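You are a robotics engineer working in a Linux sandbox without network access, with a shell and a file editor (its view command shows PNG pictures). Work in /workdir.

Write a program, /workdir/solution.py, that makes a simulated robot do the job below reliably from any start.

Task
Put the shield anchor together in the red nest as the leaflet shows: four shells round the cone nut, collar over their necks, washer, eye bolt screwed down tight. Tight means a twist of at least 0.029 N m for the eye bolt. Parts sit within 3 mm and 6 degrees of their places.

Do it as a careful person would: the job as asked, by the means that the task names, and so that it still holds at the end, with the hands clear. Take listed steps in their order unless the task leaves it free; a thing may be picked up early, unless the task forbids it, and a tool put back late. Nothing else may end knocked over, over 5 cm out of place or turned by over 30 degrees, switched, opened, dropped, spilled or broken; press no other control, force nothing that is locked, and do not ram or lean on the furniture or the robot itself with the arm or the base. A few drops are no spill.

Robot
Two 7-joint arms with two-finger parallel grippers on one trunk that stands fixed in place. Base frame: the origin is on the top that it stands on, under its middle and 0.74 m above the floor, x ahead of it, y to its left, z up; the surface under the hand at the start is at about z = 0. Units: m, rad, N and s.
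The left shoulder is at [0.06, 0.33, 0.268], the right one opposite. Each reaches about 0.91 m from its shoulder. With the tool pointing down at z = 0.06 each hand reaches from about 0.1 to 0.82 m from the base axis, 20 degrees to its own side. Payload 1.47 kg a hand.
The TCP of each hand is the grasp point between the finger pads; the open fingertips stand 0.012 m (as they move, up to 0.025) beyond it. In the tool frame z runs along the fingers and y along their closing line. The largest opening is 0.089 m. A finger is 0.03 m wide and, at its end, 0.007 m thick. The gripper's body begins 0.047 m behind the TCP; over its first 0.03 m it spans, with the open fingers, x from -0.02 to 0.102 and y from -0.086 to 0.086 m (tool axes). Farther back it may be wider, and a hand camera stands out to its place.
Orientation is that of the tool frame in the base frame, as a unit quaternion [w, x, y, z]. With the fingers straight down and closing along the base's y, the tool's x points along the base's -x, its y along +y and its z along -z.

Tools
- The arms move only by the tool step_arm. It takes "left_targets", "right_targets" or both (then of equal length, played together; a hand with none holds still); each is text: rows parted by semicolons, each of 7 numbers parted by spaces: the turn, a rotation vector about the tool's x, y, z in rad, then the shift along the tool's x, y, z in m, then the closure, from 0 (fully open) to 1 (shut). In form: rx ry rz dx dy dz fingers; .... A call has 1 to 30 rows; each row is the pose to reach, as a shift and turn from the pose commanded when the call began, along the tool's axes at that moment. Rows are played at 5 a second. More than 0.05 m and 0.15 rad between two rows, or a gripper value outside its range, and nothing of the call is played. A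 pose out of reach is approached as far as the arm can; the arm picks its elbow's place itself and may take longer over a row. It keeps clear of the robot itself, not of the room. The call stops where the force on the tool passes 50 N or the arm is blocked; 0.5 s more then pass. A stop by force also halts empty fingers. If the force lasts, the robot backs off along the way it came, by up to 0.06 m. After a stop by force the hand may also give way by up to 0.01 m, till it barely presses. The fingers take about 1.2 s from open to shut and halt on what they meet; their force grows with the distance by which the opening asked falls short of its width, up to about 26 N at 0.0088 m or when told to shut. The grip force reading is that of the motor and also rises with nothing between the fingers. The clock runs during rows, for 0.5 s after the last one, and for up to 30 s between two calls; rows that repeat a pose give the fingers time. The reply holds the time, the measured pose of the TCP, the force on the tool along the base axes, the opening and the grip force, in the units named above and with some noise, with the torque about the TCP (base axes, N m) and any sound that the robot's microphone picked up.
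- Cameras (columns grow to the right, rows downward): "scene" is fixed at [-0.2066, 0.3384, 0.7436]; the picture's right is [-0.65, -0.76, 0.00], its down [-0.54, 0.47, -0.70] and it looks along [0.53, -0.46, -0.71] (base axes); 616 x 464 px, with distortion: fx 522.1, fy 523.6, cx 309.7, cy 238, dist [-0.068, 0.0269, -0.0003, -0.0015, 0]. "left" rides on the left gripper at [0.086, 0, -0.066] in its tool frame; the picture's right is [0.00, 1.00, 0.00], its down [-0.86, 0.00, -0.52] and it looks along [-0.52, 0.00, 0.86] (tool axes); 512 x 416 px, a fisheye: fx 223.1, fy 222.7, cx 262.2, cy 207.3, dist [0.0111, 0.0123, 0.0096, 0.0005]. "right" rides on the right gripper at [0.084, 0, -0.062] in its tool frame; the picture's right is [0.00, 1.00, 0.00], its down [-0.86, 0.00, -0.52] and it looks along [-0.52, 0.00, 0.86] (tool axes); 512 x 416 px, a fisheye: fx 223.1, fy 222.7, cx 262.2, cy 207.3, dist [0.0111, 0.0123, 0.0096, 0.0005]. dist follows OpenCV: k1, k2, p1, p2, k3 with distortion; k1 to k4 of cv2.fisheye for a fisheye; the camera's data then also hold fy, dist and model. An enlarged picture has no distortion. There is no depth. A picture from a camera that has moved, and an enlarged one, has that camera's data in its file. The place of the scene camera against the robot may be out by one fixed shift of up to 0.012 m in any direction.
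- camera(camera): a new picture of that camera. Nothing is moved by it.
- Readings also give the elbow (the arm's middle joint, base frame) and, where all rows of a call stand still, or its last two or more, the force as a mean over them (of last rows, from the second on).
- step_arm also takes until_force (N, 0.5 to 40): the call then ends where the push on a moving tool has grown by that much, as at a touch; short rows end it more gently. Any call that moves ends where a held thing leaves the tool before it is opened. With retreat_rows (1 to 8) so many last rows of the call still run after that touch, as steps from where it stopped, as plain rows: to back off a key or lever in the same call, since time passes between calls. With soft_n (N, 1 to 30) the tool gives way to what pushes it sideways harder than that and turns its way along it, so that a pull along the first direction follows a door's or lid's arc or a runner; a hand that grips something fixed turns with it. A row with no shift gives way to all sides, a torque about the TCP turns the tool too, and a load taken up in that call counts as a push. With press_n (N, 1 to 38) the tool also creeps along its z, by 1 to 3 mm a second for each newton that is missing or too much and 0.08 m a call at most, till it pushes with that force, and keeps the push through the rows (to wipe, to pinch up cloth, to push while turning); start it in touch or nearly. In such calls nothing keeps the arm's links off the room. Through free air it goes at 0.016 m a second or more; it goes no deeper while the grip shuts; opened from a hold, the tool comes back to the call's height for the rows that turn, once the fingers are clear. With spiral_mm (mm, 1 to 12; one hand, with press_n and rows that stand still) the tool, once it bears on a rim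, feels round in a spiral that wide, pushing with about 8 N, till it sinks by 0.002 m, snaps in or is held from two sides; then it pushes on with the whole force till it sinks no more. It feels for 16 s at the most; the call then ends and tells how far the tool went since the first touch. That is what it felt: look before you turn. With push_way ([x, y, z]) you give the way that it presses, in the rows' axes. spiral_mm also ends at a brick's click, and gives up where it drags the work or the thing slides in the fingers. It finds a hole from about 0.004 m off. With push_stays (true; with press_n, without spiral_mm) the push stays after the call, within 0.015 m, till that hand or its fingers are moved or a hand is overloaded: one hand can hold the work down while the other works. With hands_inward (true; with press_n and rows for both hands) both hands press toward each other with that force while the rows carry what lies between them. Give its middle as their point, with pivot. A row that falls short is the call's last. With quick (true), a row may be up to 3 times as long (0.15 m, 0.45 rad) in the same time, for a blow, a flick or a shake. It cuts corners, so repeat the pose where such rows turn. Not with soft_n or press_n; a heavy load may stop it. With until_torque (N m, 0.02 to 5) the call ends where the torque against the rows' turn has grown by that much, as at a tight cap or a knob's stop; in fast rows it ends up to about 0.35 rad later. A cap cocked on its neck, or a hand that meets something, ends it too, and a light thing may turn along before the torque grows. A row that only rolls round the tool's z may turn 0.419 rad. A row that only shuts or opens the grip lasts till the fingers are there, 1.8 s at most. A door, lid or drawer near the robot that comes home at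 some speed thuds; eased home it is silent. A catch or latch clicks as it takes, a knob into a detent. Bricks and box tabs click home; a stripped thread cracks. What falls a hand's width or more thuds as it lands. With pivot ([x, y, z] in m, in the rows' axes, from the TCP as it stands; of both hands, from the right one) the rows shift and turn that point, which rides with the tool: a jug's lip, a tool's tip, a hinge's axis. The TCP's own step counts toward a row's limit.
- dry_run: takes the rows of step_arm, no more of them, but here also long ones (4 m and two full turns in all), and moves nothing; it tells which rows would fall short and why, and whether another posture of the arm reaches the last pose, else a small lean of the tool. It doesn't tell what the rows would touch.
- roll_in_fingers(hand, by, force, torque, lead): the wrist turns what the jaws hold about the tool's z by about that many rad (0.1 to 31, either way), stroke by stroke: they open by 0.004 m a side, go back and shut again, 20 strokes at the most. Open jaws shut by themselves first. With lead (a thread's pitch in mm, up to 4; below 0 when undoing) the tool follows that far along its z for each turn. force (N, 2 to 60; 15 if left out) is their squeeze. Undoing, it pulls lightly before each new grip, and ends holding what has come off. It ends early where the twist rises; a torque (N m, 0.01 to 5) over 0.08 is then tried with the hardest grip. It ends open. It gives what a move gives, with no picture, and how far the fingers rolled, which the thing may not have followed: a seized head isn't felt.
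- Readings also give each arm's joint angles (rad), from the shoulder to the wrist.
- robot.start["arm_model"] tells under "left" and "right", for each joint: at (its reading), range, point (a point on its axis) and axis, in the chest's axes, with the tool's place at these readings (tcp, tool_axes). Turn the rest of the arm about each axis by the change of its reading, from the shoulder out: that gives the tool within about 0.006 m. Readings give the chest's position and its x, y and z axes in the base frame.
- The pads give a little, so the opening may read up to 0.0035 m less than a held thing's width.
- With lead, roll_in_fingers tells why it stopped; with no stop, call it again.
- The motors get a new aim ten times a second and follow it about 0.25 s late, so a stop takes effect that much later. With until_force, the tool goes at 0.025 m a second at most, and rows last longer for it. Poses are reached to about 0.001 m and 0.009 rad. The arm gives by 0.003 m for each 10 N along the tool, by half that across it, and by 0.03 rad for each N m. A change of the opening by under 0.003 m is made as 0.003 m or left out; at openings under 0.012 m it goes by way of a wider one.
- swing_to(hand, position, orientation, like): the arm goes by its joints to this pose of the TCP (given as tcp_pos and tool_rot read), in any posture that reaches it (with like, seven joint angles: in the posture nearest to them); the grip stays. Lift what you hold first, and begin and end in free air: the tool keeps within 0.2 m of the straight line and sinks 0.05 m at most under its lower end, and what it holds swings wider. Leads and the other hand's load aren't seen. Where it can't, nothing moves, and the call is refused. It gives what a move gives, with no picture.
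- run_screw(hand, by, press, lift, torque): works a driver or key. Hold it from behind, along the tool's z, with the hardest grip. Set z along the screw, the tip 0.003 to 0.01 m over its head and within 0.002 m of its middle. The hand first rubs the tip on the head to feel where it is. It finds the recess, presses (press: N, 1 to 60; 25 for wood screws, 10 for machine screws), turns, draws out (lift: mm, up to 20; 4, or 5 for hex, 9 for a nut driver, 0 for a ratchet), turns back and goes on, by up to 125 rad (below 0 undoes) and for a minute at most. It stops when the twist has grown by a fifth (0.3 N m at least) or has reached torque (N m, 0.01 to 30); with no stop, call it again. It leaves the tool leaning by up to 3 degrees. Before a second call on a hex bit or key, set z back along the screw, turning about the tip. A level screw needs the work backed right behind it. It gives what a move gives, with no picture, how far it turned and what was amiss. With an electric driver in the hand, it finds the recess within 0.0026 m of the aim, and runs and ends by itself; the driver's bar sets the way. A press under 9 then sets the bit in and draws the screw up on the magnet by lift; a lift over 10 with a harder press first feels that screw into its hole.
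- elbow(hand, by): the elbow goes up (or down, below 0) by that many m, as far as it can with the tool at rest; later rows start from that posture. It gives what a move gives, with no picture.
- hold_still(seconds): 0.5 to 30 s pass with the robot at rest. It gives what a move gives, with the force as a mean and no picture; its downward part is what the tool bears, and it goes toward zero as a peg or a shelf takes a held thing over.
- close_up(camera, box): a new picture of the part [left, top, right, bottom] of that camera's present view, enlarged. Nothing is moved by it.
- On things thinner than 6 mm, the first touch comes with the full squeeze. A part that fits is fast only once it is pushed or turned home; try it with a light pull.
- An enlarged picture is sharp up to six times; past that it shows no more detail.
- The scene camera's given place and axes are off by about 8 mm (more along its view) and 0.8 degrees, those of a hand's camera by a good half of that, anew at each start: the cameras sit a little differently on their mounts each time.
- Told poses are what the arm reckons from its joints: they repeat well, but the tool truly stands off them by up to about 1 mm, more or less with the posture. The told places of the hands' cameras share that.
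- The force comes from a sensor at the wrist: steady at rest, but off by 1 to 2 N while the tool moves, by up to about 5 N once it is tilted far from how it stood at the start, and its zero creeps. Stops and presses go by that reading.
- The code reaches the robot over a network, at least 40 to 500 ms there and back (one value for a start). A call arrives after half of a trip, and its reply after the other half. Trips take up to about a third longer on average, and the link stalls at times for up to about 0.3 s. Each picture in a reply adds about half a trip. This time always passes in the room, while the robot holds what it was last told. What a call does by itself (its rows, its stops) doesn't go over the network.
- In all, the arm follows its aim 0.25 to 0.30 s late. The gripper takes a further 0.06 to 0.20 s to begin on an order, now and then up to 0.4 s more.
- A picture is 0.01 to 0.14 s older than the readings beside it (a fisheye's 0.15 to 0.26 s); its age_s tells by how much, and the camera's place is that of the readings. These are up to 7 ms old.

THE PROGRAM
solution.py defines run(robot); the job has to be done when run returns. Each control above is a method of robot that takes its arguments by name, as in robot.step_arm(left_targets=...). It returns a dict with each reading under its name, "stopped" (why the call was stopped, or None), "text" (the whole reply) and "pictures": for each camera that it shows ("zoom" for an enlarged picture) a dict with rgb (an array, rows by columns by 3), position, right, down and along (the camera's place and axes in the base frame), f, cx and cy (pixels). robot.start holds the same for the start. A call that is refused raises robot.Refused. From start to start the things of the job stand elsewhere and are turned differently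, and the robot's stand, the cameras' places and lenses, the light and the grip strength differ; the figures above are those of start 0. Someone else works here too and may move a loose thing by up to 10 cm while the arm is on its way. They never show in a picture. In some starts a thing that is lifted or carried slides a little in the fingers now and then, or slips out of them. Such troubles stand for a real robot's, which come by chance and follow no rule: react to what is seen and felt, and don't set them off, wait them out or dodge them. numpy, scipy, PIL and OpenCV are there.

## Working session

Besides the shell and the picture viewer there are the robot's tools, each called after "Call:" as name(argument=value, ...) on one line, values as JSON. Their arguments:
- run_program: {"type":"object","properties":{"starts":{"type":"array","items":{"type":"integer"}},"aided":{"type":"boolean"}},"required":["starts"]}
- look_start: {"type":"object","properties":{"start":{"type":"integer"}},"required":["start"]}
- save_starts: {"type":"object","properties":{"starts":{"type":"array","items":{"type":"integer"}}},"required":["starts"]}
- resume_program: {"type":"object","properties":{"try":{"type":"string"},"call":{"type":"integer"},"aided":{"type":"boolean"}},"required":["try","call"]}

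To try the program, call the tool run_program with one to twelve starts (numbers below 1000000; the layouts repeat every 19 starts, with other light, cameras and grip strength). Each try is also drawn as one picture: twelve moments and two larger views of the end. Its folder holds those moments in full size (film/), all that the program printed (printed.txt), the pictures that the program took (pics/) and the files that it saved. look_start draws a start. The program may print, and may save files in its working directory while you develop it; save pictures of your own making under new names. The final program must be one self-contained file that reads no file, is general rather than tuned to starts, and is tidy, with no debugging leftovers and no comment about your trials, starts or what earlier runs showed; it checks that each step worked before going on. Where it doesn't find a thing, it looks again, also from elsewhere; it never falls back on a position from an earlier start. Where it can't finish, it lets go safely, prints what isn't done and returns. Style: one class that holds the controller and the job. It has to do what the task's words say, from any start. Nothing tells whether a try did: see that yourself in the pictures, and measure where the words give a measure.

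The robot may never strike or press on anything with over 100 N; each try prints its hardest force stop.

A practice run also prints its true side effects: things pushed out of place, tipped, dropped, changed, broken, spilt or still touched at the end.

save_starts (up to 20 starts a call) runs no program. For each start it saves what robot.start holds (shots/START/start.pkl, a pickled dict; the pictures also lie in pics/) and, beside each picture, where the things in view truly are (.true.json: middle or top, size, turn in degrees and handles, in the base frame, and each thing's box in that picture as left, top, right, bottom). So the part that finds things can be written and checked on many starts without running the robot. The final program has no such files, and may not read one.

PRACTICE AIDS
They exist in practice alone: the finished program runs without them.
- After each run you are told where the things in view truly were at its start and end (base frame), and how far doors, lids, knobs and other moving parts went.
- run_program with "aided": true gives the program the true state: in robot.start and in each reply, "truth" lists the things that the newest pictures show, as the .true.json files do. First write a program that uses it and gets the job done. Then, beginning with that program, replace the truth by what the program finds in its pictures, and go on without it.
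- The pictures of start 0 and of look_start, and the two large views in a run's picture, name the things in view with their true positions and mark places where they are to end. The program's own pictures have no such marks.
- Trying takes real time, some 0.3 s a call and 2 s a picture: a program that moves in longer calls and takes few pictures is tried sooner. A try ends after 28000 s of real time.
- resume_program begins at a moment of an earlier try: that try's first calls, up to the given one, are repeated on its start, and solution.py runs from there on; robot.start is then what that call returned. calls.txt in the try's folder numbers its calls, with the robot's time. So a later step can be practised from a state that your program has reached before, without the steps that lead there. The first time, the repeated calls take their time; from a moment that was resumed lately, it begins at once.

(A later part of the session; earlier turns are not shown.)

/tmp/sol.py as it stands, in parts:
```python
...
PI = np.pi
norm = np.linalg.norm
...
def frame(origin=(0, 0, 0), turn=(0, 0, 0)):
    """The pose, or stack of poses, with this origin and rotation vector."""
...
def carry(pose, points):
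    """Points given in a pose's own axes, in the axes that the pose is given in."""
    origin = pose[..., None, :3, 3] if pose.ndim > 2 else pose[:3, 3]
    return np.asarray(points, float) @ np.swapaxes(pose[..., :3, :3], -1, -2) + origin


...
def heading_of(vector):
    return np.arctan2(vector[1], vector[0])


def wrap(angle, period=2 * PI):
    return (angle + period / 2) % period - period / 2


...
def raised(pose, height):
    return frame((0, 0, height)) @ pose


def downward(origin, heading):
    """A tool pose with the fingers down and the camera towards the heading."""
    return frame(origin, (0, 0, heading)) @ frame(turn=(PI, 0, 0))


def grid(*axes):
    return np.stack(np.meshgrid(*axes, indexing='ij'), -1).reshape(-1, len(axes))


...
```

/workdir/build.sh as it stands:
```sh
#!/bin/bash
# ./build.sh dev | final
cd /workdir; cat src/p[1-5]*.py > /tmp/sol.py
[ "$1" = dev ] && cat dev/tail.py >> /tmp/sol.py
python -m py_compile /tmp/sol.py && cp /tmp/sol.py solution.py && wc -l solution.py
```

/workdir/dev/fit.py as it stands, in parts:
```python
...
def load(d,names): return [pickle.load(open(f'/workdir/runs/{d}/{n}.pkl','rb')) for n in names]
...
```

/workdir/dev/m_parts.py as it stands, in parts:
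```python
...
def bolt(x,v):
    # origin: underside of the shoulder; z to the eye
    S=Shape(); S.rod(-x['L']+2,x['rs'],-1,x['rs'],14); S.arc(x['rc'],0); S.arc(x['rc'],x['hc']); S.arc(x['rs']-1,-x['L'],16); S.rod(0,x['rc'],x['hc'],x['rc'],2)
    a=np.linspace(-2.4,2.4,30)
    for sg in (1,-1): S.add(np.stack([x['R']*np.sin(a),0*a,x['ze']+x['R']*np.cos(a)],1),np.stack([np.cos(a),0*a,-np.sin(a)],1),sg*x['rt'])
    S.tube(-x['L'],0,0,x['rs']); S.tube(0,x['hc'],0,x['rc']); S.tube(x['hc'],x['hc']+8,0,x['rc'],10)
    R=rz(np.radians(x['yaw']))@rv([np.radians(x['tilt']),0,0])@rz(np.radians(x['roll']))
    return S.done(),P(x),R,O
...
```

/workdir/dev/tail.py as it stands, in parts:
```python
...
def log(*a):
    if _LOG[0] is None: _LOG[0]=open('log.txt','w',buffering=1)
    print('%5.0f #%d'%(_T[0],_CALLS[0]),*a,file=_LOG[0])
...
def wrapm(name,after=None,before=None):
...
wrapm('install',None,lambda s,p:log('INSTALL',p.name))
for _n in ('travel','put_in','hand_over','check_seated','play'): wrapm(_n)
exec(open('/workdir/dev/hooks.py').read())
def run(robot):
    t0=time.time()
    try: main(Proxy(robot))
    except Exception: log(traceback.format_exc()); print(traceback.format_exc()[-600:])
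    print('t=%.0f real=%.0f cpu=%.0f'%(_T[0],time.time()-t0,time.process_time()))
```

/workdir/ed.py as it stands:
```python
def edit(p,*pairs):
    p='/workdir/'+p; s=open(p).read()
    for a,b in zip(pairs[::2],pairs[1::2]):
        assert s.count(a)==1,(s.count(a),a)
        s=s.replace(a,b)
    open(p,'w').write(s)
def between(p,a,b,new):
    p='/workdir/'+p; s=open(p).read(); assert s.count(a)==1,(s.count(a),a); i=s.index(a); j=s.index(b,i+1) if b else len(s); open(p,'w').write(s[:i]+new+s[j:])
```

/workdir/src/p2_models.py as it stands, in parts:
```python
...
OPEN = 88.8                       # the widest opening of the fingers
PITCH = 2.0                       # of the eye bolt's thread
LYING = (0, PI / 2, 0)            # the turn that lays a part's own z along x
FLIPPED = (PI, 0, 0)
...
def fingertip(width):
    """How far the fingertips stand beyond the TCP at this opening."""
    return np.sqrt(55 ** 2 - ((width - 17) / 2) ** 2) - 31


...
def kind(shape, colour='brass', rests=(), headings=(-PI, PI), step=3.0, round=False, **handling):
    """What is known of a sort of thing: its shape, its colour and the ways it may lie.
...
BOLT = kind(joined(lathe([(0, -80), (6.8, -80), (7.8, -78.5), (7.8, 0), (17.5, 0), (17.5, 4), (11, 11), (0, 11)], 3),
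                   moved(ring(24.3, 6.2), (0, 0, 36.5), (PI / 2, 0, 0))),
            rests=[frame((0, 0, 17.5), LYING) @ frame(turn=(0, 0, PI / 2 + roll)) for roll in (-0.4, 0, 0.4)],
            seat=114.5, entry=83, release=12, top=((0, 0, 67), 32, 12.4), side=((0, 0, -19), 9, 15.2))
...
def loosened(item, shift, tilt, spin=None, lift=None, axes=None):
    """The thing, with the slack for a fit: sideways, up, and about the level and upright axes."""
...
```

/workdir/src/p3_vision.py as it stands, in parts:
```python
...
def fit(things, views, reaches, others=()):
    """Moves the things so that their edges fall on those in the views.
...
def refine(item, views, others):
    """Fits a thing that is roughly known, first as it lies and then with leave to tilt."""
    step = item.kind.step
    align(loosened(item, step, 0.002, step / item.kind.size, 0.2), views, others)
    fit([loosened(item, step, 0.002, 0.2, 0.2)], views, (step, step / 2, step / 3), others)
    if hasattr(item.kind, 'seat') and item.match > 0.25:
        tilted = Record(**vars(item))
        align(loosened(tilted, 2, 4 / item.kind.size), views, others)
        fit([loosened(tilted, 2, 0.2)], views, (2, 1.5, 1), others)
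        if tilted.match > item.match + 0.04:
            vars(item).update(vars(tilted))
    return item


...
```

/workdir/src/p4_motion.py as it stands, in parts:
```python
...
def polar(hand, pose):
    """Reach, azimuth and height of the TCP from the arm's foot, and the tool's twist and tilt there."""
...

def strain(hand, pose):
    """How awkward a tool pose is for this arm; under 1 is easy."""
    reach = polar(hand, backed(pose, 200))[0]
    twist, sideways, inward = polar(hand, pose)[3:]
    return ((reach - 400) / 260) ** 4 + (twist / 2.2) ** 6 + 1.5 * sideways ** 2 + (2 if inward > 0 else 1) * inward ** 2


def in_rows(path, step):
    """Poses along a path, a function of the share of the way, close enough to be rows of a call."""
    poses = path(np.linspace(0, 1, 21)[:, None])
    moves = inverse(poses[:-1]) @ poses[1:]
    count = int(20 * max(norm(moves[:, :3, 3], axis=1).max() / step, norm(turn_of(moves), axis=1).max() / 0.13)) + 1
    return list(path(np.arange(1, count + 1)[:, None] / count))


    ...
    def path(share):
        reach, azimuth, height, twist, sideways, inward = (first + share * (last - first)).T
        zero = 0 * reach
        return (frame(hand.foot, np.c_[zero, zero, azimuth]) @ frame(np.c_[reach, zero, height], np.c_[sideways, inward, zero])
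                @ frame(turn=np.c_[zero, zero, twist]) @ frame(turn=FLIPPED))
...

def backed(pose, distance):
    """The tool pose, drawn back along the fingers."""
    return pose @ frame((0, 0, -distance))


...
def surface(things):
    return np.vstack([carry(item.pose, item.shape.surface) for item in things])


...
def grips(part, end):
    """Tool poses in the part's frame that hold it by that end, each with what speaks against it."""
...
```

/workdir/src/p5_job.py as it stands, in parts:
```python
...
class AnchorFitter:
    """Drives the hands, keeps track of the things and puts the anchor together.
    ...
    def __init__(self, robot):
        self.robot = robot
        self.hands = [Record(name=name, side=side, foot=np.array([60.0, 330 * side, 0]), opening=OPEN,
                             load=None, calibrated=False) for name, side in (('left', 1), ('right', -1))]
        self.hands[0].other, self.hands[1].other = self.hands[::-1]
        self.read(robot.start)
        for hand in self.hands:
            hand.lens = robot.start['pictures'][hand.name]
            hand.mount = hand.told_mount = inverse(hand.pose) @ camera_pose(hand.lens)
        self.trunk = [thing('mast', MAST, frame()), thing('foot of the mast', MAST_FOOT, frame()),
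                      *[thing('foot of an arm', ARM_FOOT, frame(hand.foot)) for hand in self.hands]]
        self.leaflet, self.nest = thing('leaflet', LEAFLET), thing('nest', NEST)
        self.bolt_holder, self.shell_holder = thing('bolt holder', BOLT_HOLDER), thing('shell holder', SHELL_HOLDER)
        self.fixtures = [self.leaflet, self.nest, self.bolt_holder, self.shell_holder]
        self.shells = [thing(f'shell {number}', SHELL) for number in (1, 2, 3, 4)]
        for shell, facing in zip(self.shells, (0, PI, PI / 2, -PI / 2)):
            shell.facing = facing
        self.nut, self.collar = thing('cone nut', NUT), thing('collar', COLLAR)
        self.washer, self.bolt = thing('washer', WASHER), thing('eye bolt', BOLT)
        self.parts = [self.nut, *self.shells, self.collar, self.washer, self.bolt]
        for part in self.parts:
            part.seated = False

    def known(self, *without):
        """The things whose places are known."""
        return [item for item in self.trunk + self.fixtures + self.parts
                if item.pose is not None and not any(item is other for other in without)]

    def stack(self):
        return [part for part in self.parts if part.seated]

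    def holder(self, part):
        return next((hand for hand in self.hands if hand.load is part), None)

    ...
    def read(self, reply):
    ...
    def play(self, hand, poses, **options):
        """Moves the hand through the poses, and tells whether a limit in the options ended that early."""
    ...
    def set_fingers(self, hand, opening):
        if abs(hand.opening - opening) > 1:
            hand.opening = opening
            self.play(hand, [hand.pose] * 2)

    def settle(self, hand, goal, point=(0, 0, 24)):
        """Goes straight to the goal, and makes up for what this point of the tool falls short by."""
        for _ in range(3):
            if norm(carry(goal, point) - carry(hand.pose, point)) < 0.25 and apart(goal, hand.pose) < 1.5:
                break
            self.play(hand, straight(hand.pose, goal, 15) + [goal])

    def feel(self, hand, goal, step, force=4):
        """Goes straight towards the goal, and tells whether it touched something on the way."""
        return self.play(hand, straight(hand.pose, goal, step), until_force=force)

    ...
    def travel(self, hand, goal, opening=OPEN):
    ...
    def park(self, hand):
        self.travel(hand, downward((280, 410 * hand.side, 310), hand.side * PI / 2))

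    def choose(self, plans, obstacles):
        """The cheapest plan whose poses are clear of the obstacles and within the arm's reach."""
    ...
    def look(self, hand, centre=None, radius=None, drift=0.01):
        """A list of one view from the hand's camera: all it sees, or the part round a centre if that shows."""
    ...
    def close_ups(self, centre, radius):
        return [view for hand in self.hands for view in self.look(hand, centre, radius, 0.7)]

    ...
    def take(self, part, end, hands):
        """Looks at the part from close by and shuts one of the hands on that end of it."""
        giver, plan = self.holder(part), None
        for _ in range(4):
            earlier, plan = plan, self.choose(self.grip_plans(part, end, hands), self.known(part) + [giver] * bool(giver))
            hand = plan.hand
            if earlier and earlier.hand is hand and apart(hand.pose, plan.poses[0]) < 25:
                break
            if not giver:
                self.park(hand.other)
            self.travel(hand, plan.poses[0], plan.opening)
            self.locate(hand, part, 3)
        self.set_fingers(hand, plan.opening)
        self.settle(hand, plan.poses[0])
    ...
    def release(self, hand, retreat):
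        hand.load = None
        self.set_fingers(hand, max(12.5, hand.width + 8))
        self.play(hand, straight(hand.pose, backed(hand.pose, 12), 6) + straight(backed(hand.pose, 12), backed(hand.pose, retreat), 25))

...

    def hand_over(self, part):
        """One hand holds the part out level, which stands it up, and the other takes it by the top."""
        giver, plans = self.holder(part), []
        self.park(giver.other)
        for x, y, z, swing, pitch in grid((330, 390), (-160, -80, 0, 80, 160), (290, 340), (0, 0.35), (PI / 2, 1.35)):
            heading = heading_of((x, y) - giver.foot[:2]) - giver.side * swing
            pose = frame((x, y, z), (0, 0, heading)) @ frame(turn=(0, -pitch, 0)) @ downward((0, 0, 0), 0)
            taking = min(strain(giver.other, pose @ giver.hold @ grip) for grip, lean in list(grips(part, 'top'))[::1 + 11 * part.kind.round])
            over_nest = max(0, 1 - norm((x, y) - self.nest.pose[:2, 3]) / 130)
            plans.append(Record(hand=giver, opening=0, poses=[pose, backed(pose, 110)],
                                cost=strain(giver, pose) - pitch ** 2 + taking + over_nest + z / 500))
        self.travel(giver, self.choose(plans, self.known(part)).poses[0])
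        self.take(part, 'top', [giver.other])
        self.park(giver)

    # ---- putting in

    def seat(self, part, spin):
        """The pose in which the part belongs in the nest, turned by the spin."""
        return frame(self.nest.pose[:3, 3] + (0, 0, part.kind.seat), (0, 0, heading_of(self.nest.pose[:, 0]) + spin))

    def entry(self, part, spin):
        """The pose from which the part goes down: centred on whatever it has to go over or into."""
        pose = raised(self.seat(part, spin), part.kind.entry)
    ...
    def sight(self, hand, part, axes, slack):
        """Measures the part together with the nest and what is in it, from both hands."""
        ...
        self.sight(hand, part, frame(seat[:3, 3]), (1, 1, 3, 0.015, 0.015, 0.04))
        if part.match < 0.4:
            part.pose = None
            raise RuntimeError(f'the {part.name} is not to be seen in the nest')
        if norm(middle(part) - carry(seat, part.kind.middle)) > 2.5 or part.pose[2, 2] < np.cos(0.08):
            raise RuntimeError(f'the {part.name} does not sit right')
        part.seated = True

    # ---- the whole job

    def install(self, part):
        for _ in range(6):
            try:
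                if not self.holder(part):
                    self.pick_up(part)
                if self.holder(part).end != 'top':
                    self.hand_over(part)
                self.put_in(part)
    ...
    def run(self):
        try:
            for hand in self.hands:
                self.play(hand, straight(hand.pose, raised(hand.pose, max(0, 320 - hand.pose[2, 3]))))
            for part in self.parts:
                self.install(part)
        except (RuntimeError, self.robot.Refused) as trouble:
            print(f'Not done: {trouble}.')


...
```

```bash
cd /workdir && python - <<'E'
import pickle,numpy as np
s=pickle.load(open('shots/0/start.pkl','rb'))
for h in('left','right'):
    m=s['arm_model'][h]
    print(h,type(m))
    print(m)
E
python dev/rp.py 019_start2 313 315 316 337 338 339 340 | cut -c1-900; cat dev/rp.py; cat runs/019_start2/calls.txt | sed -n 310,345p | cut -c1-150
```

```text
left <class 'dict'>
{'at': [0.63478, -0.45187, -0.30613, 2.33124, -0.13928, 1.24547, -2.74017], 'range': [[-3.05433, 3.05433], [-2.02458, 2.05949], [-3.05433, 3.05433], [-0.05236, 3.15905], [-3.05433, 3.05433], [-1.65806, 3.10669], [-3.05433, 3.05433]], 'point': [[0.06, 0.33, 0.0], [0.06, 0.33, 0.0], [-0.043, 0.4059, 0.2636], [0.0026, 0.3919, 0.2855], [0.3281, 0.2651, 0.2492], [0.3281, 0.2651, 0.2492], [0.3981, 0.2353, 0.1523]], 'axis': [[0.0, 0.0, -1.0], [0.593, 0.8052, 0.0], [0.3516, -0.2589, -0.8996], [0.3471, 0.9285, -0.1316], [-0.8722, 0.3712, 0.3185], [0.3916, 0.9201, 0.0001], [-0.0011, 0.0004, 1.0]], 'slides': [False, False, False, False, False, False, False], 'tcp': [0.3983, 0.2352, 0.0025], 'tool_axes': [[-1.0, 0.0009, -0.0011], [0.0009, 1.0, -0.0004], [0.0011, -0.0004, -1.0]]}
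right <class 'dict'>
{'at': [1.10375, -0.41294, -0.4283, 2.14885, -0.17139, 1.37514, -2.40175], 'range': [[-3.05433, 3.05433], [-2.02458, 2.05949], [-3.05433, 3.05433], [-0.05236, 3.15905], [-3.05433, 3.05433], [-1.65806, 3.10669], [-3.05433, 3.05433]], 'point': [[0.06, -0.33, 0.0], [0.06, -0.33, 0.0], [0.0071, -0.435, 0.2684], [0.0462, -0.4057, 0.2876], [0.3139, -0.1786, 0.2958], [0.3139, -0.1786, 0.2958], [0.3699, -0.1273, 0.1988]], 'axis': [[0.0, 0.0, 1.0], [-0.8929, 0.4503, 0.0], [-0.1807, -0.3583, 0.9159], [-0.641, 0.7492, 0.1667], [0.7235, 0.6623, -0.1947], [-0.6753, 0.7375, -0.0007], [0.0002, -0.0008, -1.0]], 'slides': [False, False, False, False, False, False, False], 'tcp': [0.37, -0.1274, 0.049], 'tool_axes': [[-1.0, -0.0015, -0.0002], [-0.0015, 1.0, -0.0008], [0.0002, -0.0008, -1.0]]}
313 step_arm {} t: 470.9 | left_tcp_pos: [0.2803, 0.4102, 0.309] | left_tool_rot: [0.001, 0.708, 0.706, 0.0] | left_wrist_force: [-0.1, -0.6, 0.1] | left_ft_torque: [0.09, -0.01, 0.0] | left_gripper_width: 0.0887 | left_finger_force: 0.0 | left_joint angles: [-0.093, -0.878, -0.164, 2.489, -0.124, 1.524, 1.375] | left_elbow: [-0.1319, 0.321, 0.495] | right_tcp_pos: [0.434, -0.196, 0.1453] | right_tool_rot: [-0.005, -0.144, 0.99, -0.001] | right_wrist_force: [0.3, 0.2, -3.5] | right_ft_torque: [-0.03, -0.01, 0.0] | right_gripper_width: 0.0148 | right_finger_force: 21.0 | right_joint angles: [1.641, -0.386, -1.255, 2.403, -0.463, 0.927, -2.726] | right_elbow: [0.1159, -0.421, 0.546] | right joints allow a turn about the tool's z of: [6.109, -0.698] | chest position: [0.0, -0.0004, 0.268] | chest axes: [[1.0, 0.0, 0.0], [0.0, 1.0, 0.0], [0.0, 0.0, 1.0]]
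315 step_arm {} t: 476.0 | left_tcp_pos: [0.2802, 0.4102, 0.309] | left_tool_rot: [0.001, 0.708, 0.706, 0.0] | left_wrist_force: [-0.1, -0.5, 0.3] | left_ft_torque: [0.09, -0.02, 0.01] | left_gripper_width: 0.0887 | left_finger_force: 0.0 | left_joint angles: [-0.093, -0.878, -0.164, 2.489, -0.124, 1.522, 1.375] | left_elbow: [-0.1319, 0.321, 0.495] | right_tcp_pos: [0.3619, -0.1059, 0.2905] | right_tool_rot: [0.045, 0.653, 0.592, 0.471] | right_wrist_force: [0.0, -1.8, -2.9] | right_ft_torque: [-0.07, 0.14, 0.29] | right_gripper_width: 0.0148 | right_finger_force: 20.6 | right_joint angles: [0.67, -0.902, -0.204, 3.046, -0.571, 0.014, -0.449] | right_elbow: [-0.0889, -0.461, 0.49] | right joints allow a turn about the tool's z of: [4.887, -3.142] | chest position: [0.0, -0.0004, 0.268] | chest axes: [[1.0, 0.0, 0.0], [0.0, 1.0, 0.0], [0.0, 0.0, 1.0]]
316 step_arm {} t: 478.6 | left_tcp_pos: [0.2802, 0.4103, 0.309] | left_tool_rot: [0.001, 0.708, 0.706, 0.0] | left_wrist_force: [-0.1, -0.5, 0.1] | left_mean force: [-0.09, -0.57, 0.27] | left_ft_torque: [0.08, -0.01, 0.01] | left_gripper_width: 0.0887 | left_finger_force: 0.1 | left_joint angles: [-0.093, -0.878, -0.164, 2.489, -0.124, 1.522, 1.375] | left_elbow: [-0.1331, 0.321, 0.495] | right_tcp_pos: [0.3304, -0.0799, 0.34] | right_tool_rot: [-0.226, 0.728, 0.281, 0.584] | right_wrist_force: [0.0, -1.5, -2.3] | right_mean force: [-0.55, -1.54, -2.23] | right_ft_torque: [-0.22, 0.22, 0.35] | right_gripper_width: 0.0148 | right_finger_force: 21.4 | right_joint angles: [0.363, -0.873, 0.079, 3.163, -0.613, -0.6, 0.515] | right_elbow: [-0.1201, -0.394, 0.4969] | right joints allow a turn about the tool's z of: [2.443, -4.363] | chest position: [0.0, -0.0004, 0.268] | chest axes: [[1.0, 
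337 step_arm {} t: 505.4 | left_tcp_pos: [0.3565, -0.0567, 0.4105] | left_tool_rot: [0.098, 0.944, -0.308, -0.066] | left_wrist_force: [0.0, -0.2, 0.0] | left_ft_torque: [0.05, -0.03, 0.01] | left_gripper_width: 0.0123 | left_finger_force: 21.1 | left_joint angles: [0.625, 0.086, 0.183, 1.431, 0.222, 1.649, 0.19] | left_elbow: [0.1161, 0.278, 0.5559] | right_tcp_pos: [0.2509, -0.1529, 0.3637] | right_tool_rot: [-0.227, 0.726, 0.283, 0.584] | right_wrist_force: [-0.1, -1.3, 1.3] | right_ft_torque: [-0.2, 0.21, 0.35] | right_gripper_width: 0.0224 | right_finger_force: 0.0 | right_joint angles: [0.054, -1.405, -0.241, 3.004, -2.098, -0.737, 1.766] | right_elbow: [-0.219, -0.358, 0.367] | right joints allow a turn about the tool's z of: [1.571, -6.109] | chest position: [0.0, -0.0004, 0.268] | chest axes: [[1.0, 0.0, 0.0], [0.0, 1.0, 0.0], [0.0, 0.0, 1.0]]
338 step_arm {} t: 511.1 | left_tcp_pos: [0.3566, -0.0568, 0.4105] | left_tool_rot: [0.098, 0.944, -0.308, -0.066] | left_wrist_force: [0.1, -0.3, 0.0] | left_ft_torque: [0.07, -0.02, 0.0] | left_gripper_width: 0.0123 | left_finger_force: 21.0 | left_joint angles: [0.625, 0.086, 0.183, 1.431, 0.222, 1.649, 0.19] | left_elbow: [0.1161, 0.278, 0.5559] | right_tcp_pos: [0.2883, -0.3887, 0.3143] | right_tool_rot: [-0.025, 0.781, -0.621, 0.059] | right_wrist_force: [0.0, -0.1, -0.4] | right_ft_torque: [0.0, 0.02, -0.01] | right_gripper_width: 0.0887 | right_finger_force: 0.1 | right_joint angles: [-1.97, -1.018, 0.731, 2.29, -2.414, -1.651, 3.06] | right_elbow: [0.181, -0.1329, 0.4549] | right joints allow a turn about the tool's z of: [0.0, -6.283] | chest position: [0.0, -0.0004, 0.268] | chest axes: [[1.0, 0.0, 0.0], [0.0, 1.0, 0.0], [0.0, 0.0, 1.0]]
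339 step_arm {} t: 512.0 | left_tcp_pos: [0.3565, -0.0567, 0.4105] | left_tool_rot: [0.098, 0.944, -0.308, -0.066] | left_wrist_force: [0.1, -0.4, -0.1] | left_ft_torque: [0.08, -0.02, 0.01] | left_gripper_width: 0.0123 | left_finger_force: 20.7 | left_joint angles: [0.625, 0.086, 0.183, 1.431, 0.222, 1.649, 0.19] | left_elbow: [0.1161, 0.278, 0.5559] | right_tcp_pos: [0.288, -0.3882, 0.3145] | right_tool_rot: [-0.024, 0.782, -0.621, 0.059] | right_wrist_force: [0.1, 0.0, 0.0] | right_ft_torque: [-0.02, 0.04, -0.01] | right_gripper_width: 0.0887 | right_finger_force: 0.1 | right_joint angles: [-1.967, -1.019, 0.73, 2.29, -2.416, -1.651, 3.06] | right_elbow: [0.181, -0.1319, 0.4549] | right hand out of reach, approached as far as the arm can: row 1 (row 1: joint 6, 7 at its end (1 is at the shoulder); short by 0.009 m and 0.14 rad) | right joints allow a turn about the tool's z of: [0.0, 
340 step_arm {} t: 513.1 | left_tcp_pos: [0.3565, -0.0568, 0.4105] | left_tool_rot: [0.098, 0.944, -0.308, -0.066] | left_wrist_force: [0.1, -0.4, -0.2] | left_ft_torque: [0.07, 0.0, 0.0] | left_gripper_width: 0.0123 | left_finger_force: 20.6 | left_joint angles: [0.625, 0.086, 0.183, 1.431, 0.222, 1.649, 0.19] | left_elbow: [0.1161, 0.278, 0.5559] | right_tcp_pos: [0.2873, -0.3896, 0.3134] | right_tool_rot: [-0.024, 0.779, -0.624, 0.059] | right_wrist_force: [0.2, 0.0, -0.1] | right_ft_torque: [-0.01, 0.06, 0.0] | right_gripper_width: 0.0887 | right_finger_force: 0.1 | right_joint angles: [-1.97, -1.019, 0.728, 2.295, -2.416, -1.648, 3.063] | right_elbow: [0.181, -0.1328, 0.4551] | right hand out of reach, approached as far as the arm can: row 2 (row 2: joint 6, 7 at its end (1 is at the shoulder); short by 0.006 m and 0.087 rad) | right joints allow a turn about the tool's z of: [0.0,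 
import pickle,glob,cv2,sys
def replay(run):
    f=open(glob.glob('/workdir/runs/%s*'%run)[0]+'/replay.pkl','rb'); out=[]
    while True:
        try: out.append(pickle.load(f))
        except EOFError: return out
if __name__=='__main__':
    R=replay(sys.argv[1])
    for k in map(int,sys.argv[2:]):
        n,kw,r=R[k]; print(k,n,{a:b for a,b in kw.items() if 'targets' not in a},r['text'].replace('\n',' | ')[:900])
310 465.5 s step_arm
311 467.1 s step_arm
312 469.4 s step_arm
313 470.9 s step_arm
314 471.3 s dry_run
315 476.0 s step_arm
316 478.6 s step_arm
317 478.8 s dry_run
318 484.4 s step_arm
319 484.6 s close_up
320 485.0 s close_up
321 485.3 s close_up
322 486.2 s dry_run
323 487.6 s step_arm
324 488.7 s step_arm
325 489.9 s step_arm
326 492.0 s step_arm
327 493.6 s step_arm
328 493.8 s close_up
329 494.1 s close_up
330 494.4 s close_up
331 496.3 s step_arm
332 497.5 s step_arm
333 498.6 s step_arm
334 499.9 s step_arm
335 501.7 s step_arm
336 503.2 s step_arm
337 505.4 s step_arm
338 511.1 s step_arm
339 512.0 s step_arm
340 513.1 s step_arm
341 514.3 s step_arm
342 515.4 s step_arm
343 516.6 s step_arm
344 517.7 s step_arm
```

```bash
cd /workdir && cat ed.py && python - <<'E'
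from ed import *
edit('src/p3_vision.py',
"""        if tilted.match > item.match + 0.04:
            vars(item).update(vars(tilted))
""",
"""        tilted.pose = raised(tilted.pose, -surface([tilted])[:, 2].min())
        fit([loosened(tilted, 2, 0.05, 0.1, 0.1)], views, (1.5, 1), others)
        if tilted.match > item.match + 0.04:
            vars(item).update(vars(tilted))
""")
edit('src/p5_job.py',
"""                             load=None, calibrated=False) for""","""                             load=None, held_width=0, calibrated=False) for""",
"""        return [view for hand in self.hands for view in self.look(hand, centre, radius, 0.7)]""",
"""        return [view for hand in self.hands for view in self.look(hand, centre, radius, 1.5)]""",
"""        giver, plan = self.holder(part), None
        for _ in range(4):""","""        giver, plan = self.holder(part), None
        for hand in hands:
            self.park(hand)
        for _ in range(4):""",
"""        self.set_fingers(hand, max(12.5, hand.width + 8))
""","""        self.set_fingers(hand, max(12.5, hand.held_width + 8))
""")
between('src/p5_job.py','    def hand_over(self, part):','    # ---- putting in','''    def hand_over(self, part):
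        """One hand holds the part out level across the table, and the other takes it by the top."""
        giver, plans = self.holder(part), []
        self.park(giver.other)
        for x, y, z, heading in grid((270, 320, 370), (-50, 10, 70, 130), (200, 250, 300), (1.45, 1.7, 1.95)):
            spot = np.array([x, y * giver.side, z])
            pose = frame(spot, (0, 0, -giver.side * heading)) @ frame(turn=(0, -PI / 2, 0)) @ downward((0, 0, 0), 0)
            tops = list(grips(part, 'top'))[::1 + 11 * part.kind.round]
            taking = min(stretch(giver.other, pose @ giver.hold @ grip) for grip, _ in tops)
            over_nest = max(0, 1 - norm(spot[:2] - self.nest.pose[:2, 3]) / 100)
            plans.append(Record(hand=giver, opening=0, poses=[pose, backed(pose, 110)],
                                cost=3 * stretch(giver, pose) + taking + over_nest + z / 300))
        self.travel(giver, self.choose(plans, self.known(part)).poses[0])
        self.take(part, 'top', [giver.other])
        self.park(giver)

''')
between('src/p4_motion.py','def strain(','def in_rows','''def stretch(hand, pose):
    """How far the wrist is from a comfortable reach; under 1 is easy."""
    return ((polar(hand, backed(pose, 200))[0] - 400) / 260) ** 4


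def strain(hand, pose):
    """How awkward a tool pose is for this arm, by reach, twist and tilt."""
    twist, sideways, inward = polar(hand, pose)[3:]
    return stretch(hand, pose) + (twist / 2.2) ** 6 + sideways ** 2 + (2 if inward > 0 else 1) * inward ** 2


''')
edit('src/p4_motion.py','def backed(pose, distance):','''def helix(start, angle, pitch, step):
    """Poses that roll the tool by the angle, while it follows a thread of that pitch."""
    angles = np.linspace(0, angle, int(abs(angle) / step) + 2)[1:, None]
    return list(start @ frame(angles * (0, 0, pitch / (2 * PI)), angles * (0, 0, 1)))


def backed(pose, distance):''')
edit('src/p5_job.py','''    # ---- the whole job
''','''    # ---- screwing

    def eye_grip(self, hand):
        """The upright grip on the eye that leaves the wrist most room to turn it clockwise."""
        centre = carry(self.bolt.pose, (0, 0, 35 + fingertip(12.4)))
        azimuth = heading_of(centre - hand.foot)
        twist = STROKE[0] - (STROKE[0] + azimuth - heading_of(self.bolt.pose[:, 0])) % PI
        return downward(centre, azimuth + twist)

    def reach_eye(self):
        """Brings the better placed hand down round the eye, open wide enough to roll past it."""
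        plans = []
        for hand in self.hands:
            self.park(hand)
            grip = self.eye_grip(hand)
            rolled = helix(grip, polar(hand, grip)[3] - STROKE[1], 0, 0.4)
            plans.append(Record(hand=hand, opening=WIDE, poses=[backed(grip, 55), *rolled, grip], cost=stretch(hand, grip)))
        plan = self.choose(plans, self.known(*self.stack()))
        self.travel(plan.hand, plan.poses[0], WIDE)
        self.measure_bolt(plan.hand)
        if self.feel(plan.hand, self.eye_grip(plan.hand), 5):
            raise RuntimeError('the fingers met something on the way to the eye')
        return plan.hand

    def measure_bolt(self, hand):
        """Tells how far the bolt still stands over its seat."""
        self.sight(hand, self.bolt, frame(self.bolt.pose[:3, 3]), (1, 1, 3, 0.015, 0.015, 0.05))
        if self.bolt.match < 0.4:
            raise RuntimeError('the eye bolt is not to be seen in the nest')
        return self.bolt.pose[2, 3] - self.seat(self.bolt, 0)[2, 3]

    def twist_felt(self, hand):
        torques = []
        for _ in range(8):
            self.read(self.robot.hold_still(seconds=0.5))
            torques.append(hand.torque[2])
        return np.mean(torques)

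    def turn_eye(self, hand, angle, press=0):
        """Turns the eye clockwise, stroke by stroke; with a press, tells the twist at the end."""
        axis, twist = self.nest.pose[:3, 3], 0
        while angle > 0.01:
            grip = self.eye_grip(hand)
            grip[:2, 3] = self.bolt.pose[:2, 3]
            start = polar(hand, grip)[3]
            stroke = min(angle, start - STROKE[1])
            self.play(hand, helix(hand.pose, polar(hand, hand.pose)[3] - start, 0, 0.4))
            self.settle(hand, grip)
            self.set_fingers(hand, 0)
            if abs(hand.width - BOLT.top[2]) > 2.5:
                raise RuntimeError('the fingers did not shut on the eye')
            angle -= stroke
            if press:
                self.play(hand, [hand.pose] * 5 + helix(hand.pose, stroke, 0, 0.22), press_n=press, push_stays=True)
                twist = self.twist_felt(hand)
            else:
                self.play(hand, helix(hand.pose, stroke, PITCH, 0.25))
            self.set_fingers(hand, WIDE)
            if press:
                twist -= self.twist_felt(hand)
            self.bolt.pose = self.bolt.pose @ frame((0, 0, -PITCH * stroke / (2 * PI)), (0, 0, -stroke))
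            self.bolt.pose[2, 3] = max(self.bolt.pose[2, 3], self.seat(self.bolt, 0)[2, 3])
        return twist

    def screw_down(self):
        hand = self.reach_eye()
        gap = self.measure_bolt(hand)
        while gap > 1.2:
            self.turn_eye(hand, 2 * PI * min(gap - 0.7, 4) / PITCH)
            gap, before = self.measure_bolt(hand), gap
            if gap > before - 0.2:
                raise RuntimeError('the thread does not take')
        return hand

    # ---- the whole job
''',
'''                self.install(part)
        except''','''                self.install(part)
            self.screw_down()
        except''')
edit('src/p2_models.py','''PITCH = 2.0                       # of the eye bolt's thread
''','''WIDE = 75.0                       # an opening at which the fingers clear the eye all round
PITCH = 2.0                       # of the eye bolt's thread
STROKE = (1.9, -1.7)              # the tool's twists between which it turns the eye
''')
E
cat >> dev/tail.py <<'E'
E
python - <<'E'
import sys; sys.path.insert(0,'/workdir')
from ed import *
edit('/workdir/dev/tail.py',"for _n in ('travel',","""wrapm('turn_eye',lambda s,r,h,a,*k,**kw:log('  turned %.0f'%np.degrees(a),k,kw,'twist',r,'F',h.force))
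wrapm('measure_bolt',lambda s,r,h:log('  GAP %.2f'%r,'shell headings',[round(np.degrees(wrap(heading_of(t.pose[:,0])-heading_of(s.nest.pose[:,0]),PI/2)),1) for t in s.shells]))
for _n in ('travel',""")
E
./build.sh dev
```

```text
def edit(p,*pairs):
    p='/workdir/'+p; s=open(p).read()
    for a,b in zip(pairs[::2],pairs[1::2]):
        assert s.count(a)==1,(s.count(a),a)
        s=s.replace(a,b)
    open(p,'w').write(s)
def between(p,a,b,new):
    p='/workdir/'+p; s=open(p).read(); assert s.count(a)==1,(s.count(a),a); i=s.index(a); j=s.index(b,i+1) if b else len(s); open(p,'w').write(s[:i]+new+s[j:])
1315 solution.py
Traceback (most recent call last):
  File "<stdin>", line 3, in <module>
  File "/workdir/ed.py", line 2, in edit
    p='/workdir/'+p; s=open(p).read()
                       ~~~~^^^
FileNotFoundError: [Errno 2] No such file or directory: '/workdir//workdir/dev/tail.py'
```

```bash
cd /workdir && python - <<'E'
from ed import *
edit('dev/tail.py',"for _n in ('travel',","""wrapm('turn_eye',lambda s,r,h,a,*k,**kw:log('  turned %.0f'%np.degrees(a),k,kw,'twist',r,'F',h.force))
wrapm('measure_bolt',lambda s,r,h:log('  GAP %.2f'%r,'shell headings',[round(np.degrees(wrap(heading_of(t.pose[:,0])-heading_of(s.nest.pose[:,0]),PI/2)),1) for t in s.shells]))
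for _n in ('travel',""")
E
cat > dev/hooks.py <<'E'
def main(robot):
    a=AnchorFitter(robot); a.run()
    pickle.dump({t.name:t.pose for t in a.fixtures+a.parts}|{h.name:h.mount for h in a.hands}|{h.name+'told':h.told_mount for h in a.hands}|{h.name+'lens':h.lens for h in a.hands},open('state.pkl','wb'))
E
./build.sh dev; OMP_NUM_THREADS=1 timeout 500 python dev/t_plan.py 0 2 5 18 2>&1 | tail -40 | cut -c1-200
```

```text
1317 solution.py
0 bolt l c0.7 g24.6 o30 r473 tw-99 t(2 14) st-19
2 bolt l c2.8 g8.4 o30 r648 tw-108 t(4 14) st-19
5 bolt r c1.5 g4.5 o30 r291 tw48 t(-21 -19) st-19
18 bolt l c0.5 g30.0 o30 r488 tw-98 t(-0 0) st-19
```

Call:
run_program(starts=[0,2,5,18])

```text
start 0: the program ran to its end; ended at 198 s after 117 calls; force stops 0; side effects: none; picture: runs/020_start0/film.png
truly, at the start (base frame, m): cone nut middle [0.356, 0.028, 0.018], turned 122.0 degrees; shield shell middle [0.215, 0.192, 0.06], turned 153.0 degrees; shield shell middle [0.186, 0.135, 0.06], turned 153.0 degrees; shield shell middle [0.275, 0.161, 0.06], turned 153.0 degrees; shield shell middle [0.246, 0.104, 0.06], turned 153.0 degrees; shield collar middle [0.273, -0.291, 0.006], turned 164.0 degrees; thick washer middle [0.188, -0.175, 0.025], turned -109.0 degrees; eye bolt middle [0.338, -0.046, 0.018], turned -61.0 degrees; shield anchor leaflet middle [0.542, -0.075, 0.133], turned -88.0 degrees; shell holder middle [0.23, 0.148, 0.019], turned -117.0 degrees; eye bolt holder middle [0.233, -0.154, 0.029], turned -109.0 degrees
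truly, at the end (base frame, m): cone nut middle [0.265, -0.005, 0.03], turned -178.0 degrees; shield shell middle [0.215, 0.192, 0.06], turned 153.0 degrees; shield shell middle [0.186, 0.135, 0.06], turned 153.0 degrees; shield shell middle [0.274, -0.005, 0.063], turned -4.0 degrees; shield shell middle [0.246, 0.104, 0.06], turned 153.0 degrees; shield collar middle [0.273, -0.291, 0.006], turned 164.0 degrees; thick washer middle [0.188, -0.175, 0.025], turned -109.0 degrees; eye bolt middle [0.338, -0.046, 0.018], turned -61.0 degrees; shell holder middle [0.23, 0.148, 0.019], turned -117.0 degrees; eye bolt holder middle [0.233, -0.154, 0.029], turned -109.0 degrees; shield anchor leaflet middle [0.542, -0.075, 0.133], turned -88.0 degrees
Trying again, since the shell 2 is not where it was.
Trying again, since there is no clear way for the left hand.
Trying again, since there is no clear way for the left hand.
Trying again, since there is no clear way for the left hand.
Trying again, since there is no clear way for the left hand.
Trying again, since there is no clear way for the left hand.
Not done: the shell 2 could not be put in.
t=198 real=356 cpu=35

start 2: the program ran to its end; ended at 833 s after 497 calls; force stops 0; side effects: none; picture: runs/020_start2/film.png
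truly, at the start (base frame, m): cone nut middle [0.393, 0.089, 0.018], turned -50.0 degrees; shield shell middle [0.269, 0.251, 0.06], turned -166.0 degrees; shield shell middle [0.284, 0.189, 0.06], turned -166.0 degrees; shield shell middle [0.334, 0.268, 0.06], turned -166.0 degrees; shield shell middle [0.35, 0.206, 0.06], turned -166.0 degrees; shield collar middle [0.22, -0.043, 0.006], turned -31.0 degrees; thick washer middle [0.358, -0.139, 0.025], turned -83.0 degrees; eye bolt middle [0.421, -0.2, 0.017], turned -73.0 degrees; shield anchor leaflet middle [0.618, -0.03, 0.133], turned -91.0 degrees; eye bolt holder middle [0.39, -0.101, 0.029], turned -83.0 degrees; shell holder middle [0.309, 0.228, 0.019], turned -76.0 degrees
truly, at the end (base frame, m): cone nut middle [0.315, 0.045, 0.03], turned 8.0 degrees; shield shell middle [0.316, 0.055, 0.063], turned 85.0 degrees; shield shell middle [0.315, 0.036, 0.063], turned -92.0 degrees; shield shell middle [0.325, 0.044, 0.063], turned -4.0 degrees; shield shell middle [0.305, 0.046, 0.063], turned 176.0 degrees; shield collar middle [0.315, 0.045, 0.105], turned 59.0 degrees; thick washer middle [0.315, 0.045, 0.113], turned -106.0 degrees; eye bolt middle [0.315, 0.045, 0.107], turned -15.0 degrees; eye bolt holder middle [0.39, -0.101, 0.029], turned -83.0 degrees; shell holder middle [0.309, 0.228, 0.019], turned -76.0 degrees; shield anchor leaflet middle [0.618, -0.03, 0.133], turned -91.0 degrees; folded red t-shirt middle [0.259, -0.742, 0.029], turned -89.0 degrees; folded red t-shirt middle [0.266, -0.739, 0.009], turned -91.0 degrees
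t=832 real=1801 cpu=87

start 5: the program ran to its end; ended at 942 s after 561 calls; force stops 0; side effects: none; picture: runs/020_start5/film.png
truly, at the start (base frame, m): cone nut middle [0.322, -0.385, 0.011], turned 117.0 degrees; shield shell middle [0.359, 0.106, 0.06], turned -170.0 degrees; shield shell middle [0.369, 0.042, 0.06], turned -170.0 degrees; shield shell middle [0.426, 0.117, 0.06], turned -170.0 degrees; shield shell middle [0.436, 0.054, 0.06], turned -170.0 degrees; shield collar middle [0.236, 0.07, 0.006], turned -127.0 degrees; thick washer middle [0.315, -0.261, 0.025], turned -107.0 degrees; eye bolt middle [0.299, -0.145, 0.018], turned 175.0 degrees; shield anchor leaflet middle [0.611, 0.003, 0.133], turned -93.0 degrees; shell holder middle [0.397, 0.08, 0.019], turned -80.0 degrees; eye bolt holder middle [0.359, -0.239, 0.029], turned -107.0 degrees
truly, at the end (base frame, m): cone nut middle [0.315, -0.005, 0.03], turned -58.0 degrees; shield shell middle [0.316, 0.005, 0.063], turned 86.0 degrees; shield shell middle [0.315, -0.014, 0.063], turned -92.0 degrees; shield shell middle [0.324, -0.005, 0.063], turned -3.0 degrees; shield shell middle [0.306, -0.004, 0.063], turned 175.0 degrees; shield collar middle [0.315, -0.005, 0.105], turned 99.0 degrees; thick washer middle [0.315, -0.005, 0.113], turned -166.0 degrees; eye bolt middle [0.315, -0.005, 0.107], turned 36.0 degrees; shell holder middle [0.397, 0.08, 0.019], turned -80.0 degrees; eye bolt holder middle [0.359, -0.239, 0.029], turned -107.0 degrees; shield anchor leaflet middle [0.611, 0.003, 0.133], turned -93.0 degrees
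Trying again, since the shell 1 slipped out of the left hand.
t=941 real=1937 cpu=119

start 18: the program ran to its end; ended at 815 s after 471 calls; force stops 0; side effects: none; picture: runs/020_start18/film.png
truly, at the start (base frame, m): cone nut middle [0.177, -0.307, 0.018], turned 158.0 degrees; shield shell middle [0.253, 0.237, 0.06], turned 157.0 degrees; shield shell middle [0.227, 0.178, 0.06], turned 157.0 degrees; shield shell middle [0.315, 0.21, 0.06], turned 157.0 degrees; shield shell middle [0.29, 0.152, 0.06], turned 157.0 degrees; shield collar middle [0.243, -0.19, 0.006], turned -140.0 degrees; thick washer middle [0.089, -0.204, 0.025], turned -71.0 degrees; eye bolt middle [-0.03, -0.148, 0.018], turned -108.0 degrees; shield anchor leaflet middle [0.44, -0.114, 0.133], turned -88.0 degrees; shell holder middle [0.271, 0.194, 0.019], turned -113.0 degrees; eye bolt holder middle [0.112, -0.16, 0.029], turned -71.0 degrees
truly, at the end (base frame, m): shield shell middle [0.165, 0.004, 0.063], turned 90.0 degrees; shield shell middle [0.174, -0.005, 0.063], turned -1.0 degrees; shield collar middle [0.165, -0.006, 0.105], turned -127.0 degrees; thick washer middle [0.089, -0.204, 0.025], turned -71.0 degrees; eye bolt middle [-0.069, -0.097, 0.019], turned -112.0 degrees; eye bolt holder middle [0.112, -0.16, 0.029], turned -71.0 degrees; shield anchor leaflet middle [0.44, -0.114, 0.133], turned -88.0 degrees; shell holder middle [0.271, 0.194, 0.019], turned -113.0 degrees
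Trying again, since the washer is not where it was.
Trying again, since the washer is not where it was.
Trying again, since the washer is not where it was.
Trying again, since the washer is not where it was.
Trying again, since the washer is not where it was.
Trying again, since the washer is not where it was.
Not done: the washer could not be put in.
t=815 real=1407 cpu=140
```

```bash
cd /workdir; tail -32 runs/020_start0/log.txt | cut -c1-220; echo; tail -42 runs/020_start2/log.txt | grep -v tops | cut -c1-220
```

```text
  115 #63    stop: stopped in row 16 (left hand): the force on the tool changed by as much as was asked; the commanded pose now lies on the
  115 #63   touched; to go [-0.4  0.1 -3.3] tcp z 62.5
  115 #63   release left [264.3  -6.6  13.4] tilt(-0.1 0.0 +1) hd60 m0.73/221 F [-0.3  0.7  1.3]
  118 #67   sight cone nut [264.3  -6.7  12.3] tilt(0.4 -0.1 +1) hd60 m0.88/172 nest [264.1  -6.5  -0.3] tilt(0.0 0.1 +1) hd0 m0.80/440  [7]
  118 #67       tops
  118 #67 INSTALL shell 1
  126 #70   plan left cost 0.52 gap 30.0 open 20 polar [275.8 -38.1 121.3 100.5   0.3  -0.1]
  131 #73   locate shell 1 [284.1 155.1  13.6] tilt(-0.3 0.2 +1) hd154 m0.72/264 [8]
  131 #74   plan left cost 0.39 gap 30.0 open 20 polar [275.1 -38.4 121.2 102.8   0.1  -0.4]
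  139 #81   locate shell 1 [283.9 155.1  13.6] tilt(-0.4 -0.2 +1) hd154 m0.84/147 [9]
  150 #88   took shell 1 top left w4.8
  150 #89   plan left cost 0.47 gap 30.0 open 0 polar [398.1 -57.7 135.3 -32.3  -0.    0. ]
  157 #92   plan right cost 1.38 gap 30.0 open 89 polar [340.5  23.8 271.2 -83.8  -0.    0. ]
  160 #96   sight shell 1 [276.6  -9.5  61.7] tilt(-0.0 0.2 +1) hd2 m0.85/284 nest [263.7  -5.6  -0.4] tilt(0.0 0.0 +1) hd-0 m0.78/501 slid [-1.6 -3.2  0.9 -0.1  0.1  1.8] [10]
  160 #96       tops [ 0.3 -0.5 48. ]/0.82
  174 #104   release left [262.7  -5.6  27.5] tilt(0.3 -0.1 +1) hd-0 m0.85/284 F [ 0.2  0.2 -0.3]
  177 #109   sight shell 1 [263.1  -5.3  18.2] tilt(0.2 -0.5 +1) hd-3 m0.86/387 nest [263.5  -5.7  -0.6] tilt(0.0 -0.0 +1) hd-0 m0.81/461  [11]
  177 #109       tops [-0.2 -0.3 48.2]/0.85
  177 #109 INSTALL shell 2
  190 #113   plan right cost 0.22 gap 30.0 open 20 polar [471.6  66.5 121.3  -3.3  -0.1  -0.1]
  198 #117 TROUBLE in locate : the shell 2 is not where it was [12]
  198 #117 survey for shell 2
  198 #117 TROUBLE in travel : there is no clear way for the left hand 
  198 #117 survey for shell 2
  198 #117 TROUBLE in travel : there is no clear way for the left hand 
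  198 #117 survey for shell 2
  198 #117 TROUBLE in travel : there is no clear way for the left hand 
  198 #117 survey for shell 2
  198 #117 TROUBLE in travel : there is no clear way for the left hand 
  198 #117 survey for shell 2
  198 #117 TROUBLE in travel : there is no clear way for the left hand 
  198 #117 TROUBLE in install : the shell 2 could not be put in 

  496 #306   release right [315.1  44.9 110.7] tilt(-0.2 -0.3 +1) hd-105 m0.90/129 F [0.5 0.  1.7]
  499 #311   sight washer [315.7  45.  111.2] tilt(-1.1 -0.5 +1) hd-107 m0.89/303 nest [314.9  44.9  -0. ] tilt(-0.0 -0.0 +1) hd0 m0.79/452  [31]
  499 #311 INSTALL eye bolt
  510 #314   plan left cost 2.84 gap 5.0 open 23 polar [ 646.9  -54.6   32.4 -109.5   -0.     0. ]
  521 #317   locate eye bolt [ 415.5 -201.4   17.6] tilt(-73.2 -16.8 +0) hd-163 m0.63/184 [32]
  521 #318   plan left cost 2.72 gap 4.5 open 23 polar [ 645.2  -54.6   32.3 -108.6   -0.6    0.2]
  533 #325   locate eye bolt [ 415.7 -201.6   17.5] tilt(-73.1 -16.8 +0) hd-163 m0.75/173 [33]
  544 #332   took eye bolt side left w14.8
  544 #333   plan left cost 0.88 gap 30.0 open 0 polar [422.5 -39.9 200.  -57.5 -75.9 -48.3]
  549 #335   plan right cost 0.42 gap 13.1 open 27 polar [406.8  40.6 279.1 -25.8  -0.    0. ]
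  554 #339   locate eye bolt [367.8 -66.3 220.8] tilt(-0.1 2.3 +1) hd10 m0.62/311 [34]
  554 #340   plan right cost 0.40 gap 10.0 open 27 polar [406.7  40.8 279.7 -30.6  -1.8   1.4]
  564 #348   locate eye bolt [366.9 -66.  219. ] tilt(-0.0 -0.8 +1) hd4 m0.77/284 [35]
  572 #353   release left [366.9 -66.3 219.2] tilt(-0.0 -0.8 +1) hd4 m0.00/0 F [ 0.6 -2.5 -4.7]
  575 #355   took eye bolt top right w12.3
  584 #358   plan right cost 0.18 gap 30.0 open 0 polar [453.3  55.8 185.4 -70.8  -0.    0. ]
  587 #360   plan left cost 1.34 gap 30.0 open 89 polar [375.7 -15.3 271.2  75.3  -0.   -0. ]
  590 #365   sight eye bolt [316.7  45.1 218.4] tilt(-0.7 -0.6 +1) hd-15 m0.88/386 nest [315.1  44.9  -0.4] tilt(-0.1 -0.0 +1) hd0 m0.82/548 slid [ 1.2  0.3  1.2  0.7 -0.4 -0.3] [36]
  606 #370   release right [315.6  45.5 127.3] tilt(-0.2 0.1 +1) hd-15 m0.88/386 F [-0.5 -0.6  3.4]
  610 #376   sight eye bolt [314.4  44.6 126.9] tilt(0.1 0.0 +1) hd-15 m0.85/390 nest [314.8  44.9  -0.3] tilt(-0.1 -0.1 +1) hd0 m0.83/683  [37]
  623 #379   plan left cost 0.22 gap 30.0 open 75 polar [382.4 -48.3 185.9  33.4  -0.   -0. ]
  628 #383   sight eye bolt [315.6  45.7 127.9] tilt(0.9 -0.1 +1) hd-14 m0.89/219 nest [316.1  45.6   0.2] tilt(-0.1 -0.0 +1) hd0 m0.80/550  [38]
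  628 #383   GAP 13.16 shell headings [np.float64(-0.4), np.float64(0.9), np.float64(-3.7), np.float64(1.1)]
  634 #387   sight eye bolt [315.4  45.5 127.9] tilt(0.9 0.0 +1) hd-14 m0.91/208 nest [315.9  45.4   0.5] tilt(-0.1 -0.0 +1) hd0 m0.79/439  [39]
  634 #387   GAP 12.94 shell headings [np.float64(-1.0), np.float64(0.9), np.float64(-3.6), np.float64(0.6)]
  702 #422   turned 720 () {} twist 0 F [-0.4 -0.7 -0.2]
  702 #425   sight eye bolt [315.2  46.1 124.1] tilt(0.9 -0.0 +1) hd-15 m0.92/212 nest [315.8  45.7   0.6] tilt(-0.0 0.0 +1) hd0 m0.81/452  [40]
  702 #425   GAP 9.00 shell headings [np.float64(-2.0), np.float64(0.8), np.float64(-4.0), np.float64(0.0)]
  770 #460   turned 720 () {} twist 0 F [-0.2 -0.9  0. ]
  770 #463   sight eye bolt [315.2  46.  119.7] tilt(1.1 -0.1 +1) hd-15 m0.89/220 nest [315.9  45.5   0.5] tilt(-0.0 0.1 +1) hd0 m0.80/455  [41]
  770 #463   GAP 4.75 shell headings [np.float64(-2.4), np.float64(0.8), np.float64(-4.2), np.float64(-0.4)]
  832 #494   turned 720 () {} twist 0 F [-0.3 -0.9  0.2]
  832 #497   sight eye bolt [315.3  46.1 116. ] tilt(0.7 0.0 +1) hd-15 m0.84/226 nest [316.   45.7   0.5] tilt(-0.0 0.1 +1) hd0 m0.80/463  [42]
  832 #497   GAP 0.92 shell headings [np.float64(-3.6), np.float64(0.8), np.float64(-4.5), np.float64(-1.2)]
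```

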